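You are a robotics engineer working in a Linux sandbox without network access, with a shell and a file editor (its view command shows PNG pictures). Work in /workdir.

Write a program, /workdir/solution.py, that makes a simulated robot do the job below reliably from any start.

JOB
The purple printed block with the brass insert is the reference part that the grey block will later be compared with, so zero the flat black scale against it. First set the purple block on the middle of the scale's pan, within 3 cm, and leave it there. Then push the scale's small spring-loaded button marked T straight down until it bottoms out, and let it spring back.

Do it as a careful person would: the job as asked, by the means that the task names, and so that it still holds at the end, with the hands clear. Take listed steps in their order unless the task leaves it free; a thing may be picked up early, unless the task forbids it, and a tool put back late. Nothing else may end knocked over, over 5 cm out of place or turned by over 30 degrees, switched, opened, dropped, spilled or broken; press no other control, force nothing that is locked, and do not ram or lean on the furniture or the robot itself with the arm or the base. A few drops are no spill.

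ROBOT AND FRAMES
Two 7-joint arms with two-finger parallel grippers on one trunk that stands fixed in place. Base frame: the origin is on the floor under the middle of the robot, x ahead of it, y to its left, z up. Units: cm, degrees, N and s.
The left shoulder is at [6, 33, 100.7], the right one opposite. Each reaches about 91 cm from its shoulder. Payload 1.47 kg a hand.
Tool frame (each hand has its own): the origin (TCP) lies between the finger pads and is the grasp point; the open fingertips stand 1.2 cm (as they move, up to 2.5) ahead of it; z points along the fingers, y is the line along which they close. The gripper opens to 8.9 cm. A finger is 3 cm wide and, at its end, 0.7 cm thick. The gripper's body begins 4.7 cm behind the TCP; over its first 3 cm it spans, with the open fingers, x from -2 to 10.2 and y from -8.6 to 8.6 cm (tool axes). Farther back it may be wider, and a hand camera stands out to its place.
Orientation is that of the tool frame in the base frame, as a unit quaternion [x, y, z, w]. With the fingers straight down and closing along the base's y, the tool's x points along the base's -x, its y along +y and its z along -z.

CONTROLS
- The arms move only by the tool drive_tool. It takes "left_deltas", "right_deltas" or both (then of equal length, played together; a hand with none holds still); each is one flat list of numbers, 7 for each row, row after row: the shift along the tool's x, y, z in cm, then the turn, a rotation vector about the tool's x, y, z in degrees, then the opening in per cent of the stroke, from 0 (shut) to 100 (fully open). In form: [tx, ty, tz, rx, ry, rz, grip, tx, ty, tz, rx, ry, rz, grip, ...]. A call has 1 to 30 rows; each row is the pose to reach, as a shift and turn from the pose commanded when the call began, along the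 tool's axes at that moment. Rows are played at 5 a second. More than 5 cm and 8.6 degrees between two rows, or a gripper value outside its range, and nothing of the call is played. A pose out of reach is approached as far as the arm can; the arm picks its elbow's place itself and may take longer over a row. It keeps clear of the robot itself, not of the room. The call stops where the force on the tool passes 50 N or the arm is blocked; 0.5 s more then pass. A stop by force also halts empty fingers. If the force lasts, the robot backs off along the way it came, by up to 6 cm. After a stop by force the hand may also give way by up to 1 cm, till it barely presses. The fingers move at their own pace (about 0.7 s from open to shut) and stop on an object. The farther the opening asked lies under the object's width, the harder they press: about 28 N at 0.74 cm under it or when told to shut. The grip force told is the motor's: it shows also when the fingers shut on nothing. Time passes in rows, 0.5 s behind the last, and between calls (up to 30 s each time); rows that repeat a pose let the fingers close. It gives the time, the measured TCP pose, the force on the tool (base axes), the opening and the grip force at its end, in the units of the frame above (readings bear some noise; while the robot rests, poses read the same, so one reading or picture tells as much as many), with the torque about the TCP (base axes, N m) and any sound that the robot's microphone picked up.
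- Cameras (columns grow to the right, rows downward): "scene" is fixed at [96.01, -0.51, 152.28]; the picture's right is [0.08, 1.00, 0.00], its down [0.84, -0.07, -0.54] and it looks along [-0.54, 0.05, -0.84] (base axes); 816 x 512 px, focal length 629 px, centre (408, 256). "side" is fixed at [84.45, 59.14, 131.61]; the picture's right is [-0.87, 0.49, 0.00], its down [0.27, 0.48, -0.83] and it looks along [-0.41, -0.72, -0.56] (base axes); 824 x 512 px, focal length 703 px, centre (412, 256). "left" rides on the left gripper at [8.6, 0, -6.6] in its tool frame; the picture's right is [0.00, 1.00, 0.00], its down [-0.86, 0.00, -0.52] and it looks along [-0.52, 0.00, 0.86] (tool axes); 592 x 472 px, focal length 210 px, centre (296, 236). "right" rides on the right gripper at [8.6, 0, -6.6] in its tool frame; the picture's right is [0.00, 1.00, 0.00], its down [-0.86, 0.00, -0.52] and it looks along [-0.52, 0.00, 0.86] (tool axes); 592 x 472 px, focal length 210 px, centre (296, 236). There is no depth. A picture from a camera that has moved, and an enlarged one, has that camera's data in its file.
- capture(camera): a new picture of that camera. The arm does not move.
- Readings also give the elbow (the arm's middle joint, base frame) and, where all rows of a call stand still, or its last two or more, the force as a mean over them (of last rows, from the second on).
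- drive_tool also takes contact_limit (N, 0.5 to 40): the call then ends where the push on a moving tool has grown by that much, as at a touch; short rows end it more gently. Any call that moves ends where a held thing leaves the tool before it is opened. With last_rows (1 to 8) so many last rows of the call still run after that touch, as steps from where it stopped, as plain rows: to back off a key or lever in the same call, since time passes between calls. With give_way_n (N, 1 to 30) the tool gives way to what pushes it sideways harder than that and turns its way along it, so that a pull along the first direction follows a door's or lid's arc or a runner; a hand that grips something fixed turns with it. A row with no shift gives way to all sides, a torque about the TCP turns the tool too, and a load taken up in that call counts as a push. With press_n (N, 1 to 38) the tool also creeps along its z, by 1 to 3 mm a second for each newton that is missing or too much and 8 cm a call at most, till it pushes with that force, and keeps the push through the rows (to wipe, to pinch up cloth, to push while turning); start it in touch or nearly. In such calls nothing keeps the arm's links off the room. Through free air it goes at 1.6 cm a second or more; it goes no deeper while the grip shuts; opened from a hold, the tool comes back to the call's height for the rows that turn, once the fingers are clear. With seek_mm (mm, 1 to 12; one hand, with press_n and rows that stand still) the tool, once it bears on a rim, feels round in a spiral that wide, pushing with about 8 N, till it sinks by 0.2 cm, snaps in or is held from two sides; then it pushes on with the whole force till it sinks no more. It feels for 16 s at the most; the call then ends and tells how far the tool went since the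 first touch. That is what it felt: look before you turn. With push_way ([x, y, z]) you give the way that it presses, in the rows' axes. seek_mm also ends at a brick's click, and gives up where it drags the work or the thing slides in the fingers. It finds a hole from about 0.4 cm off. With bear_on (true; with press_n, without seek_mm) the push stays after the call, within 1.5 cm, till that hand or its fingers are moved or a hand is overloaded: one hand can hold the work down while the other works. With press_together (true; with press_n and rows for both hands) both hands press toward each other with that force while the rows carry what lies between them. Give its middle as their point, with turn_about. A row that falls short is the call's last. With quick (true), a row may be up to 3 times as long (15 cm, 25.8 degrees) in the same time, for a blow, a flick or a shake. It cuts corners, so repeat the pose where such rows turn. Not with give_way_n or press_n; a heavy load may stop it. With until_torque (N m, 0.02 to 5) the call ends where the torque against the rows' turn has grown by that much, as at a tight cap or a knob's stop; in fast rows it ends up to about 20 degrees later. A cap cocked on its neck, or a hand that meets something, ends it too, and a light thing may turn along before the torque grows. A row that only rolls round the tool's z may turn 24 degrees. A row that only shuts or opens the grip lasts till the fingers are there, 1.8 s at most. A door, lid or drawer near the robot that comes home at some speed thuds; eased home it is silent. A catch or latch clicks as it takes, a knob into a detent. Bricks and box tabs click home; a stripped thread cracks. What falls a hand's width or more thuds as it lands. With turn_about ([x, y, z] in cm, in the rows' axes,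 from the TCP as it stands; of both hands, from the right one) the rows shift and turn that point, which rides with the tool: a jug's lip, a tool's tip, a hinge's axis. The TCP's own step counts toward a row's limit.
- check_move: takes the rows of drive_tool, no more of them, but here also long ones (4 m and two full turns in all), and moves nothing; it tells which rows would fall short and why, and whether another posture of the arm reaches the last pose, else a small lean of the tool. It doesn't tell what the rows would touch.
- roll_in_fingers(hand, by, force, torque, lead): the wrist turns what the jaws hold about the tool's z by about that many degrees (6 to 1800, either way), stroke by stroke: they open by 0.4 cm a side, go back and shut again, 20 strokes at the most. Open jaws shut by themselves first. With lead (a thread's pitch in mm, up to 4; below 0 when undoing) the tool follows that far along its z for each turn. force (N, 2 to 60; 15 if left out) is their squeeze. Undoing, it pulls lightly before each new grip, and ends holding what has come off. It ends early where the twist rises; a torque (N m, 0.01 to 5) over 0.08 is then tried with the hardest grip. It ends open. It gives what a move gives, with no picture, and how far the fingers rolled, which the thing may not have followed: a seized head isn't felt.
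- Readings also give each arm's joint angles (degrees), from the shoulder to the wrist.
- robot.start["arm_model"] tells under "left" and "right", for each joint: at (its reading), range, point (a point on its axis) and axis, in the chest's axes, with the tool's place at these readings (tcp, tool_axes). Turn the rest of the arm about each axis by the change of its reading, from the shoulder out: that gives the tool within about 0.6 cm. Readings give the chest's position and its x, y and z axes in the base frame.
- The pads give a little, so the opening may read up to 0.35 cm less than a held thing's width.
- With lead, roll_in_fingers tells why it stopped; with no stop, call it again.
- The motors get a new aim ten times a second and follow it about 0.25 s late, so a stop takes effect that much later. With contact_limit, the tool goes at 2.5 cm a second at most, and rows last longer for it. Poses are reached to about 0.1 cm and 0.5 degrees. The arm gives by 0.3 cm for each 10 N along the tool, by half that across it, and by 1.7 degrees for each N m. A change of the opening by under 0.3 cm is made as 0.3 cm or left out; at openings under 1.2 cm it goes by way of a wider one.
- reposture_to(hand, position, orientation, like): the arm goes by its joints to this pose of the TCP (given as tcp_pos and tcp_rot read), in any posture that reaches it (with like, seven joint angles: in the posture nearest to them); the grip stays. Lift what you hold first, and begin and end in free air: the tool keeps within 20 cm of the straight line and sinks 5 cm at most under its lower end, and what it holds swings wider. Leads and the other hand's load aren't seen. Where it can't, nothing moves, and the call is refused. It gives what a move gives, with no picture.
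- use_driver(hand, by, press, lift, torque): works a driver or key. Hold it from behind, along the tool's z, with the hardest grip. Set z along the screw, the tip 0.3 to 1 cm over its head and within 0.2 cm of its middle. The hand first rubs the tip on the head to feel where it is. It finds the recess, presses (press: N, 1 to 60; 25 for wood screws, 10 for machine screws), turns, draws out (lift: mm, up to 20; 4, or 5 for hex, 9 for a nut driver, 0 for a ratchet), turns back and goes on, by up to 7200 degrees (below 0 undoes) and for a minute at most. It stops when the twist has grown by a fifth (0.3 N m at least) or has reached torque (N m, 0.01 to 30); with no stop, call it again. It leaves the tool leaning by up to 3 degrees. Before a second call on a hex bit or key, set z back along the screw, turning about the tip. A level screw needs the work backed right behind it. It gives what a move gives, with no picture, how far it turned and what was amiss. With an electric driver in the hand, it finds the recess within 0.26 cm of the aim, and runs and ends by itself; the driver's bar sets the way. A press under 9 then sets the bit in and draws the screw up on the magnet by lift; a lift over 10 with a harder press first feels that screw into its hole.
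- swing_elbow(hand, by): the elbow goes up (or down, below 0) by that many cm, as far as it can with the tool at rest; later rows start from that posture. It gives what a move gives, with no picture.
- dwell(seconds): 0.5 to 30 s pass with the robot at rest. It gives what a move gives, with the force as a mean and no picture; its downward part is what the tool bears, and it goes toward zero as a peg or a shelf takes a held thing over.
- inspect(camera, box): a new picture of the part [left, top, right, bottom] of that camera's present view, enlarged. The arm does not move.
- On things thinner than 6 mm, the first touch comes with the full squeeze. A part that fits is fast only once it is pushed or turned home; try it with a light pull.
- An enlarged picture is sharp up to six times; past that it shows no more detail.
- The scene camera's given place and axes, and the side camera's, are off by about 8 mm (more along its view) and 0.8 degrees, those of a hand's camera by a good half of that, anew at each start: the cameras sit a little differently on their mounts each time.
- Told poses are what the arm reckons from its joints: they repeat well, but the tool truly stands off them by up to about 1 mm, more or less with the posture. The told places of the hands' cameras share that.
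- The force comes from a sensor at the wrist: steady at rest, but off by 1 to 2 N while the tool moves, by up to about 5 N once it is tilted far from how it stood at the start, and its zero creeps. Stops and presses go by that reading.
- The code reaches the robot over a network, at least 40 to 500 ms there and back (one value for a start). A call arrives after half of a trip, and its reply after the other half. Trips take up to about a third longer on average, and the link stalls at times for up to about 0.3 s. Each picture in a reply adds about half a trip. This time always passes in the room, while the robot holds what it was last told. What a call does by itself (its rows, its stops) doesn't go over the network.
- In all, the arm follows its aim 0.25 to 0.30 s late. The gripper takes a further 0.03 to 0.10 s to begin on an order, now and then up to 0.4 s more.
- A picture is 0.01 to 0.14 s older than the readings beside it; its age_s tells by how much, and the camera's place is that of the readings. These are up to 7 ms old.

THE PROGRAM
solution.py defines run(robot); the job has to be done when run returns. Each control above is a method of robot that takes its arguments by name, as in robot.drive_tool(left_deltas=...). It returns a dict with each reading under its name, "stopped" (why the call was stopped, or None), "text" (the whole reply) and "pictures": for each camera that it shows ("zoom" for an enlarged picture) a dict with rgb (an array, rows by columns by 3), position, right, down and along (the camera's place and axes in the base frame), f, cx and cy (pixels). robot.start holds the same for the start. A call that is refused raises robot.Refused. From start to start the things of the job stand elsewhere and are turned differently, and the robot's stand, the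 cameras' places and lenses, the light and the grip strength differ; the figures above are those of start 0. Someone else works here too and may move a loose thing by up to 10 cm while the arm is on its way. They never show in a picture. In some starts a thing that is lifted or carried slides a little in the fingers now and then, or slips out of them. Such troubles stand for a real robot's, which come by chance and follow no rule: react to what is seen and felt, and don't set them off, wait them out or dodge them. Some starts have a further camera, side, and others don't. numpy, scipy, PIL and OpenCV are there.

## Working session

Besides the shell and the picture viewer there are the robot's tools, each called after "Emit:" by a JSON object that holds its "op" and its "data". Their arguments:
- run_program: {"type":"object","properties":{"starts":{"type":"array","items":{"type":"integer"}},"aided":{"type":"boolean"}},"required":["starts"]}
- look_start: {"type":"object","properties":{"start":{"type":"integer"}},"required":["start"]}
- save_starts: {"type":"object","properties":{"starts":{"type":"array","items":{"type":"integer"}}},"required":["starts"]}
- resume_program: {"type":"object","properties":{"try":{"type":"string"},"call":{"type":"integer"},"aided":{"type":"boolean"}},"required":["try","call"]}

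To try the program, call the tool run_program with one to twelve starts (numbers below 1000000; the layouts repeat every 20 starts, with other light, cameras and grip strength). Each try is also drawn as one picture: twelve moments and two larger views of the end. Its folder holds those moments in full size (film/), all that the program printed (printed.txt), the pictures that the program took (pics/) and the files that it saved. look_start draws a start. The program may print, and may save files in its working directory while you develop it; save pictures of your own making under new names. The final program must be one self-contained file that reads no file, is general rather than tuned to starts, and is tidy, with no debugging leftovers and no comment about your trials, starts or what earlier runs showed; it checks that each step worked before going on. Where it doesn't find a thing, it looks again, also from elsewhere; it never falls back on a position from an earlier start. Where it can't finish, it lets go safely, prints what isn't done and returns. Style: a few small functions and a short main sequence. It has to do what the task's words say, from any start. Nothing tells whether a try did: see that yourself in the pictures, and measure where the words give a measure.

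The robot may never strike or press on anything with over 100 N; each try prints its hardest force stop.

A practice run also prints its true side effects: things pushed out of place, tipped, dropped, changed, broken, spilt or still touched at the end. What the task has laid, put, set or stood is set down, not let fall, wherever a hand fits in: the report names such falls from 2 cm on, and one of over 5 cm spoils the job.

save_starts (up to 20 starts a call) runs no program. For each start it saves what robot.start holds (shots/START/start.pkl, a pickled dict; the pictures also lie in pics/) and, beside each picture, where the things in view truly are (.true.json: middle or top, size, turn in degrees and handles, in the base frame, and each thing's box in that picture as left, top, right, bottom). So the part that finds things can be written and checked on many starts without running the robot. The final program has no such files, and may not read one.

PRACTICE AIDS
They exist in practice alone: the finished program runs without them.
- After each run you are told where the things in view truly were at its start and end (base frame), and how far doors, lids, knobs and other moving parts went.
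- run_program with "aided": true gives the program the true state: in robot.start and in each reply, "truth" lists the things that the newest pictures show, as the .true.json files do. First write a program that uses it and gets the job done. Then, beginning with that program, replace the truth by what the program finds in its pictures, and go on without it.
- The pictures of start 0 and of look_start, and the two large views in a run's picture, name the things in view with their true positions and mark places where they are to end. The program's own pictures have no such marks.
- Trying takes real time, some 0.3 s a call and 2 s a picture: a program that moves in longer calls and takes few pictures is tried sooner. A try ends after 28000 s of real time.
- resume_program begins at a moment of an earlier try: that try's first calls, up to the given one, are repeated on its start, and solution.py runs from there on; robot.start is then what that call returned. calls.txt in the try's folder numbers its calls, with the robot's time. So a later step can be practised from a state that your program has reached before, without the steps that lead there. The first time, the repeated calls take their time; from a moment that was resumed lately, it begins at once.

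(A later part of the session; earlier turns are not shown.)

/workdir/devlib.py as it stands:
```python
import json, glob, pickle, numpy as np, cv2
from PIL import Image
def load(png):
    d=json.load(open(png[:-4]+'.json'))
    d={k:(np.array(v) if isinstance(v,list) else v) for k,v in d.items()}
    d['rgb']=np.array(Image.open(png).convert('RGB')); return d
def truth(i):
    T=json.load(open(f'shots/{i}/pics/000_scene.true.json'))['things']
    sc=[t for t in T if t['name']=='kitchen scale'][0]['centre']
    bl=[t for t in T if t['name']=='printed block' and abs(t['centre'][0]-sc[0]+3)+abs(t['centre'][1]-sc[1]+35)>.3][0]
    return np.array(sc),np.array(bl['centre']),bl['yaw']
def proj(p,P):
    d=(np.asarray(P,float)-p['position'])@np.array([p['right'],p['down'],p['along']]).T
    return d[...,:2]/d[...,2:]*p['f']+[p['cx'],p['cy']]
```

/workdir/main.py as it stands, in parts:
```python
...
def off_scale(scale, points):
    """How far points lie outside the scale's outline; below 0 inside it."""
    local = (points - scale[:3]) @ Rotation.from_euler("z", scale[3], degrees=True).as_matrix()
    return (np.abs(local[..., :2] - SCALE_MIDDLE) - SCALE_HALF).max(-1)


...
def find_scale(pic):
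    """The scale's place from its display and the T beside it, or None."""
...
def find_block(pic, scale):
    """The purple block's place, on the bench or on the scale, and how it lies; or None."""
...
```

```bash
cd /workdir && for d in runs/015_*; do echo "$(basename $d): $(awk '{printf "%s", ($4=="drive_tool"?"d":($4=="capture"?"C":($4=="inspect"?"I":"R")))}' $d/calls.txt)"; done
cat > t_retry.py <<'EOF'
import glob, os, numpy as np
from devlib import load
import main as m
np.set_printoptions(precision=1, suppress=True)
for d in sorted(glob.glob('runs/015_*')):
    print('==', d)
    scale=None
    for p in sorted(glob.glob(f'{d}/pics/*_zoom.png')):
        s=m.find_scale(load(p))
        if s is not None: scale=s; break
    for p in sorted(glob.glob(f'{d}/pics/*_left.png')+glob.glob(f'{d}/pics/*_right.png'))[3:]:
        b=m.find_block(load(p),scale)
        if b is not None: print(' ',os.path.basename(p), b, 'off scale %.1f'%m.off_scale(scale,b[:3]))
EOF
python3 t_retry.py; cmp main.py solution.py && echo same
```

```text
015_start2000: CdddRdIdIdIdIdIdICdCdCddddddddICCdCdCdddddddddddICdCdIddddddddIddCC
015_start2102: CdddRdIdIdIdIdIdICCdCdCddddICCdCdCdddddddddddICdCdIddddddddIddCC
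015_start2204: CdddRdIdIdIdIdIdICCdCdCdddddddddddICdCdIddddddddIddCC
015_start2306: CdddRdIdIdIdIdRdIdICdCdCddddddddICCdCdCdddddddddddICdCdIddddddddIddCC
015_start2408: CdddRdIdIdIdIdRdICCdCdCddddddddddICCdCdCddddICCdCdCdddddddddddICdCdIddddddddIddCC
015_start2511: CdddRdIdIdIdIdIdICCdCdCdddddddddddICdCdIddddddddIddCC
015_start2613: CdddRdIdIdIdIdIdICCdCdCddddddddICCdCdCdddddddddddICdCdIddddddddIddCC
015_start2714: CdddRdIdIdIdIdRdIdIdIdIdICCdCdCdddddddddddICdCdIddddddddIddCC
015_start2817: CdddRdIdIdIdIdIdIdIdIdIdICCdCdCdddddddddddICdCdIddddddddIddCC
015_start2919: CdddRdIdIdIdIdIdICCdCdCdddddddddICCdCdCddddddddddICdCdCdddddddddddICdCdIddddddddIddCC
== runs/015_start2000
  023_left.png [ 55.6 -10.6  75.1  25.    0. ] off scale 12.5
  025_left.png [ 55.6 -11.1  75.1  24.7   0. ] off scale 13.1
  028_left.png [ 54.9 -11.   75.1  25.6   0. ] off scale 13.0
  044_left.png [ 55.1 -18.6  75.1 118.1   0. ] off scale 20.5
  047_left.png [ 54.6 -18.5  75.1 118.    0. ] off scale 20.5
  064_left.png [ 69.9  10.2  76.9 -19.7   0. ] off scale -8.3
  067_left.png [ 70.2  10.3  76.9 -19.3   0. ] off scale -8.3
== runs/015_start2102
  025_left.png [ 64.8 -12.7  75.4  41.6   0. ] off scale 14.3
  027_left.png [ 67.1 -17.4  75.4  40.2   0. ] off scale 19.0
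  038_left.png [ 67.  -17.3  75.4 130.2   0. ] off scale 18.9
  040_left.png [ 67.  -17.3  75.4  41.    0. ] off scale 18.9
  057_left.png [ 75.1  10.2  77.2 158.2   0. ] off scale -8.4
  060_left.png [ 75.2  10.2  77.2 -18.2   0. ] off scale -8.3
== runs/015_start2204
  026_left.png [64.1 -9.8 75.1 40.4  0. ] off scale 6.0
  028_left.png [64.  -9.7 75.1 40.4  0. ] off scale 5.9
  045_left.png [ 69.4   4.8  76.9 -23.    0. ] off scale -8.4
  048_left.png [ 69.7   4.7  76.9 -22.9   0. ] off scale -8.4
== runs/015_start2306
  025_left.png [57.6 -0.2 75.  16.2  0. ] off scale 6.9
  027_left.png [57.7 -0.4 75.  14.5  0. ] off scale 7.1
  030_left.png [ 57.7  -0.6  75.  105.5   0. ] off scale 7.3
  045_left.png [65.7  3.1 75.  96.3  0. ] off scale 3.6
  048_left.png [65.7  2.9 75.  96.2  0. ] off scale 3.8
  064_left.png [ 63.9  15.5  76.8 -16.8   0. ] off scale -8.2
  067_left.png [ 64.   15.4  76.8 -16.5   0. ] off scale -8.3
== runs/015_start2408
  024_left.png [ 48.5 -22.1  75.   92.7   0. ] off scale 22.8
  027_left.png [ 49.  -21.9  75.   93.8   0. ] off scale 22.6
  045_left.png [ 50.8 -17.8  75.   86.3   0. ] off scale 18.5
  048_left.png [ 60.8 -18.2  75.   86.2   0. ] off scale 19.0
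  058_left.png [ 60.4 -18.4  75.   -3.5   0. ] off scale 19.2
  060_left.png [ 60.7 -18.3  75.   -3.8   0. ] off scale 19.1
  077_left.png [ 64.8   9.3  76.8 -20.2   0. ] off scale -8.5
  079_left.png [ 65.1   9.2  76.8 -19.9   0. ] off scale -8.4
== runs/015_start2511
  024_left.png [64.4 -2.  74.8 99.9  0. ] off scale 8.6
  026_left.png [64.5 -1.9 74.8 99.4  0. ] off scale 8.6
  043_left.png [69.1 15.2 76.6 72.7  0. ] off scale -8.5
  046_left.png [ 69.5  15.1  76.6 -15.7   0. ] off scale -8.4
== runs/015_start2613
  024_left.png [ 62.6 -19.   74.8  90.6   0. ] off scale 20.6
  042_left.png [ 56.2 -13.1  74.8  87.2   0. ] off scale 14.8
  045_left.png [ 56.4 -13.1  74.8  86.5   0. ] off scale 14.7
  061_left.png [ 69.5  10.   76.6 -19.8   0. ] off scale -8.4
  064_left.png [ 69.7  10.   76.6 159.5   0. ] off scale -8.4
== runs/015_start2714
  036_left.png [52.3 -9.9 75.1 27.9  0. ] off scale 16.7
  038_left.png [52.4 -9.9 75.1 27.2  0. ] off scale 16.6
  055_left.png [64.8 15.4 76.9 73.   0. ] off scale -8.4
  058_left.png [65.  15.3 76.9 72.5  0. ] off scale -8.5
== runs/015_start2817
  035_left.png [ 54.  -16.7  75.8  11.7   0. ] off scale 18.1
  038_left.png [ 54.  -16.5  75.8 102.7   0. ] off scale 17.9
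  054_left.png [ 69.9  10.1  77.6 156.7   0. ] off scale -8.2
  057_left.png [ 70.1  10.2  77.6 -19.4   0. ] off scale -8.2
== runs/015_start2919
  025_left.png [ 59.7 -13.4  75.1  12.2   0. ] off scale 14.9
  028_left.png [ 59.6 -13.4  75.1 101.9   0. ] off scale 14.9
  045_left.png [ 59.  -13.5  75.1  70.6   0. ] off scale 15.0
  048_left.png [ 58.9 -13.4  75.1 -19.    0. ] off scale 14.9
  063_left.png [61.7 -9.8 75.1 74.8  0. ] off scale 11.3
  065_left.png [ 61.6 -10.1  75.1 -16.1   0. ] off scale 11.6
  068_left.png [ 61.7 -10.3  75.1  72.7   0. ] off scale 11.7
  084_left.png [ 74.7  10.   76.9 -19.3   0. ] off scale -8.5
  087_left.png [74.9  9.9 76.9 70.9  0. ] off scale -8.4
same
```

View /workdir/runs/015_start2306/film.png

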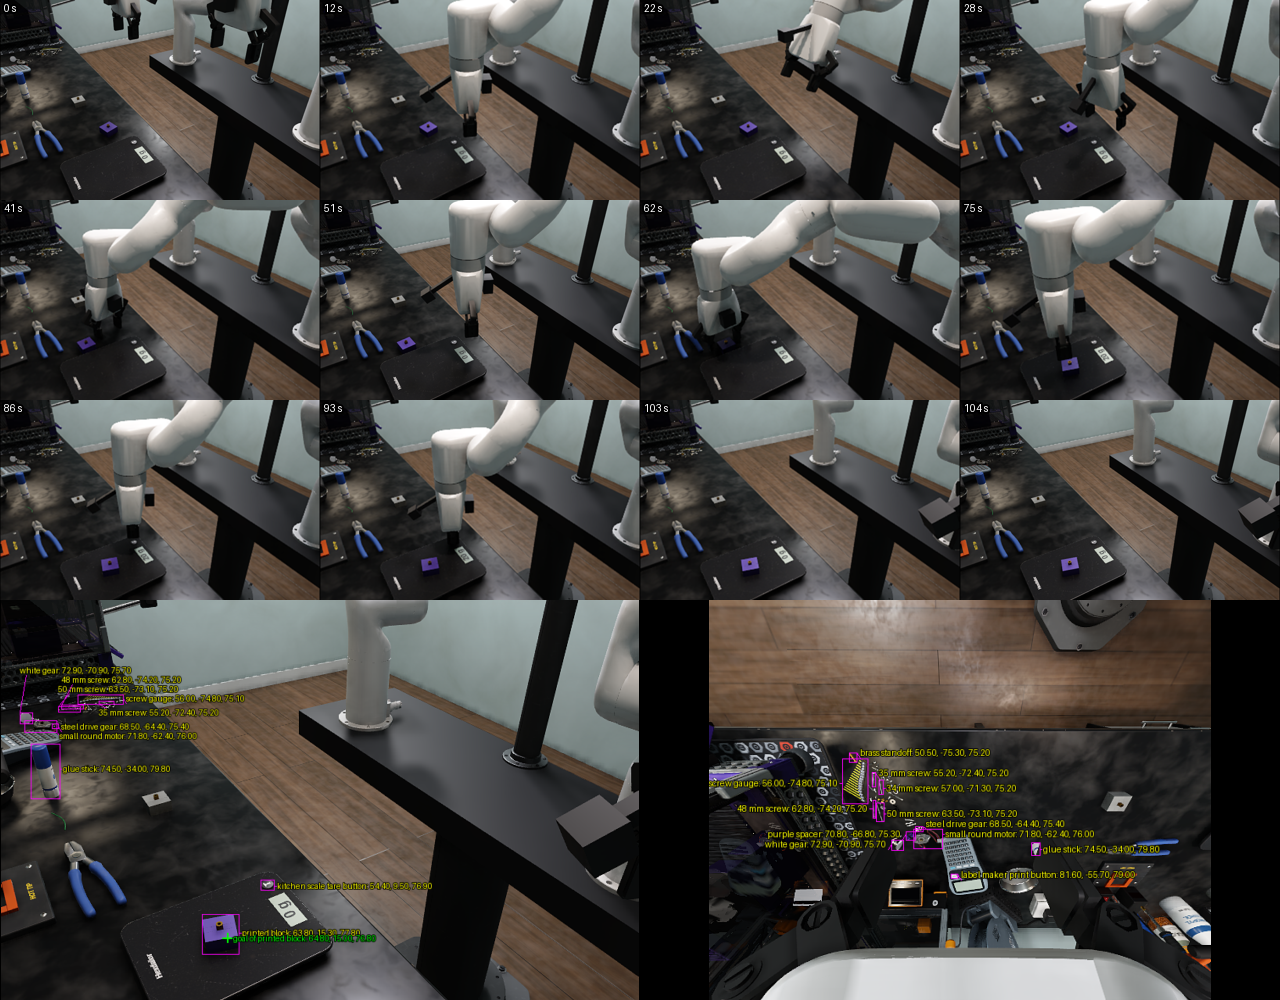

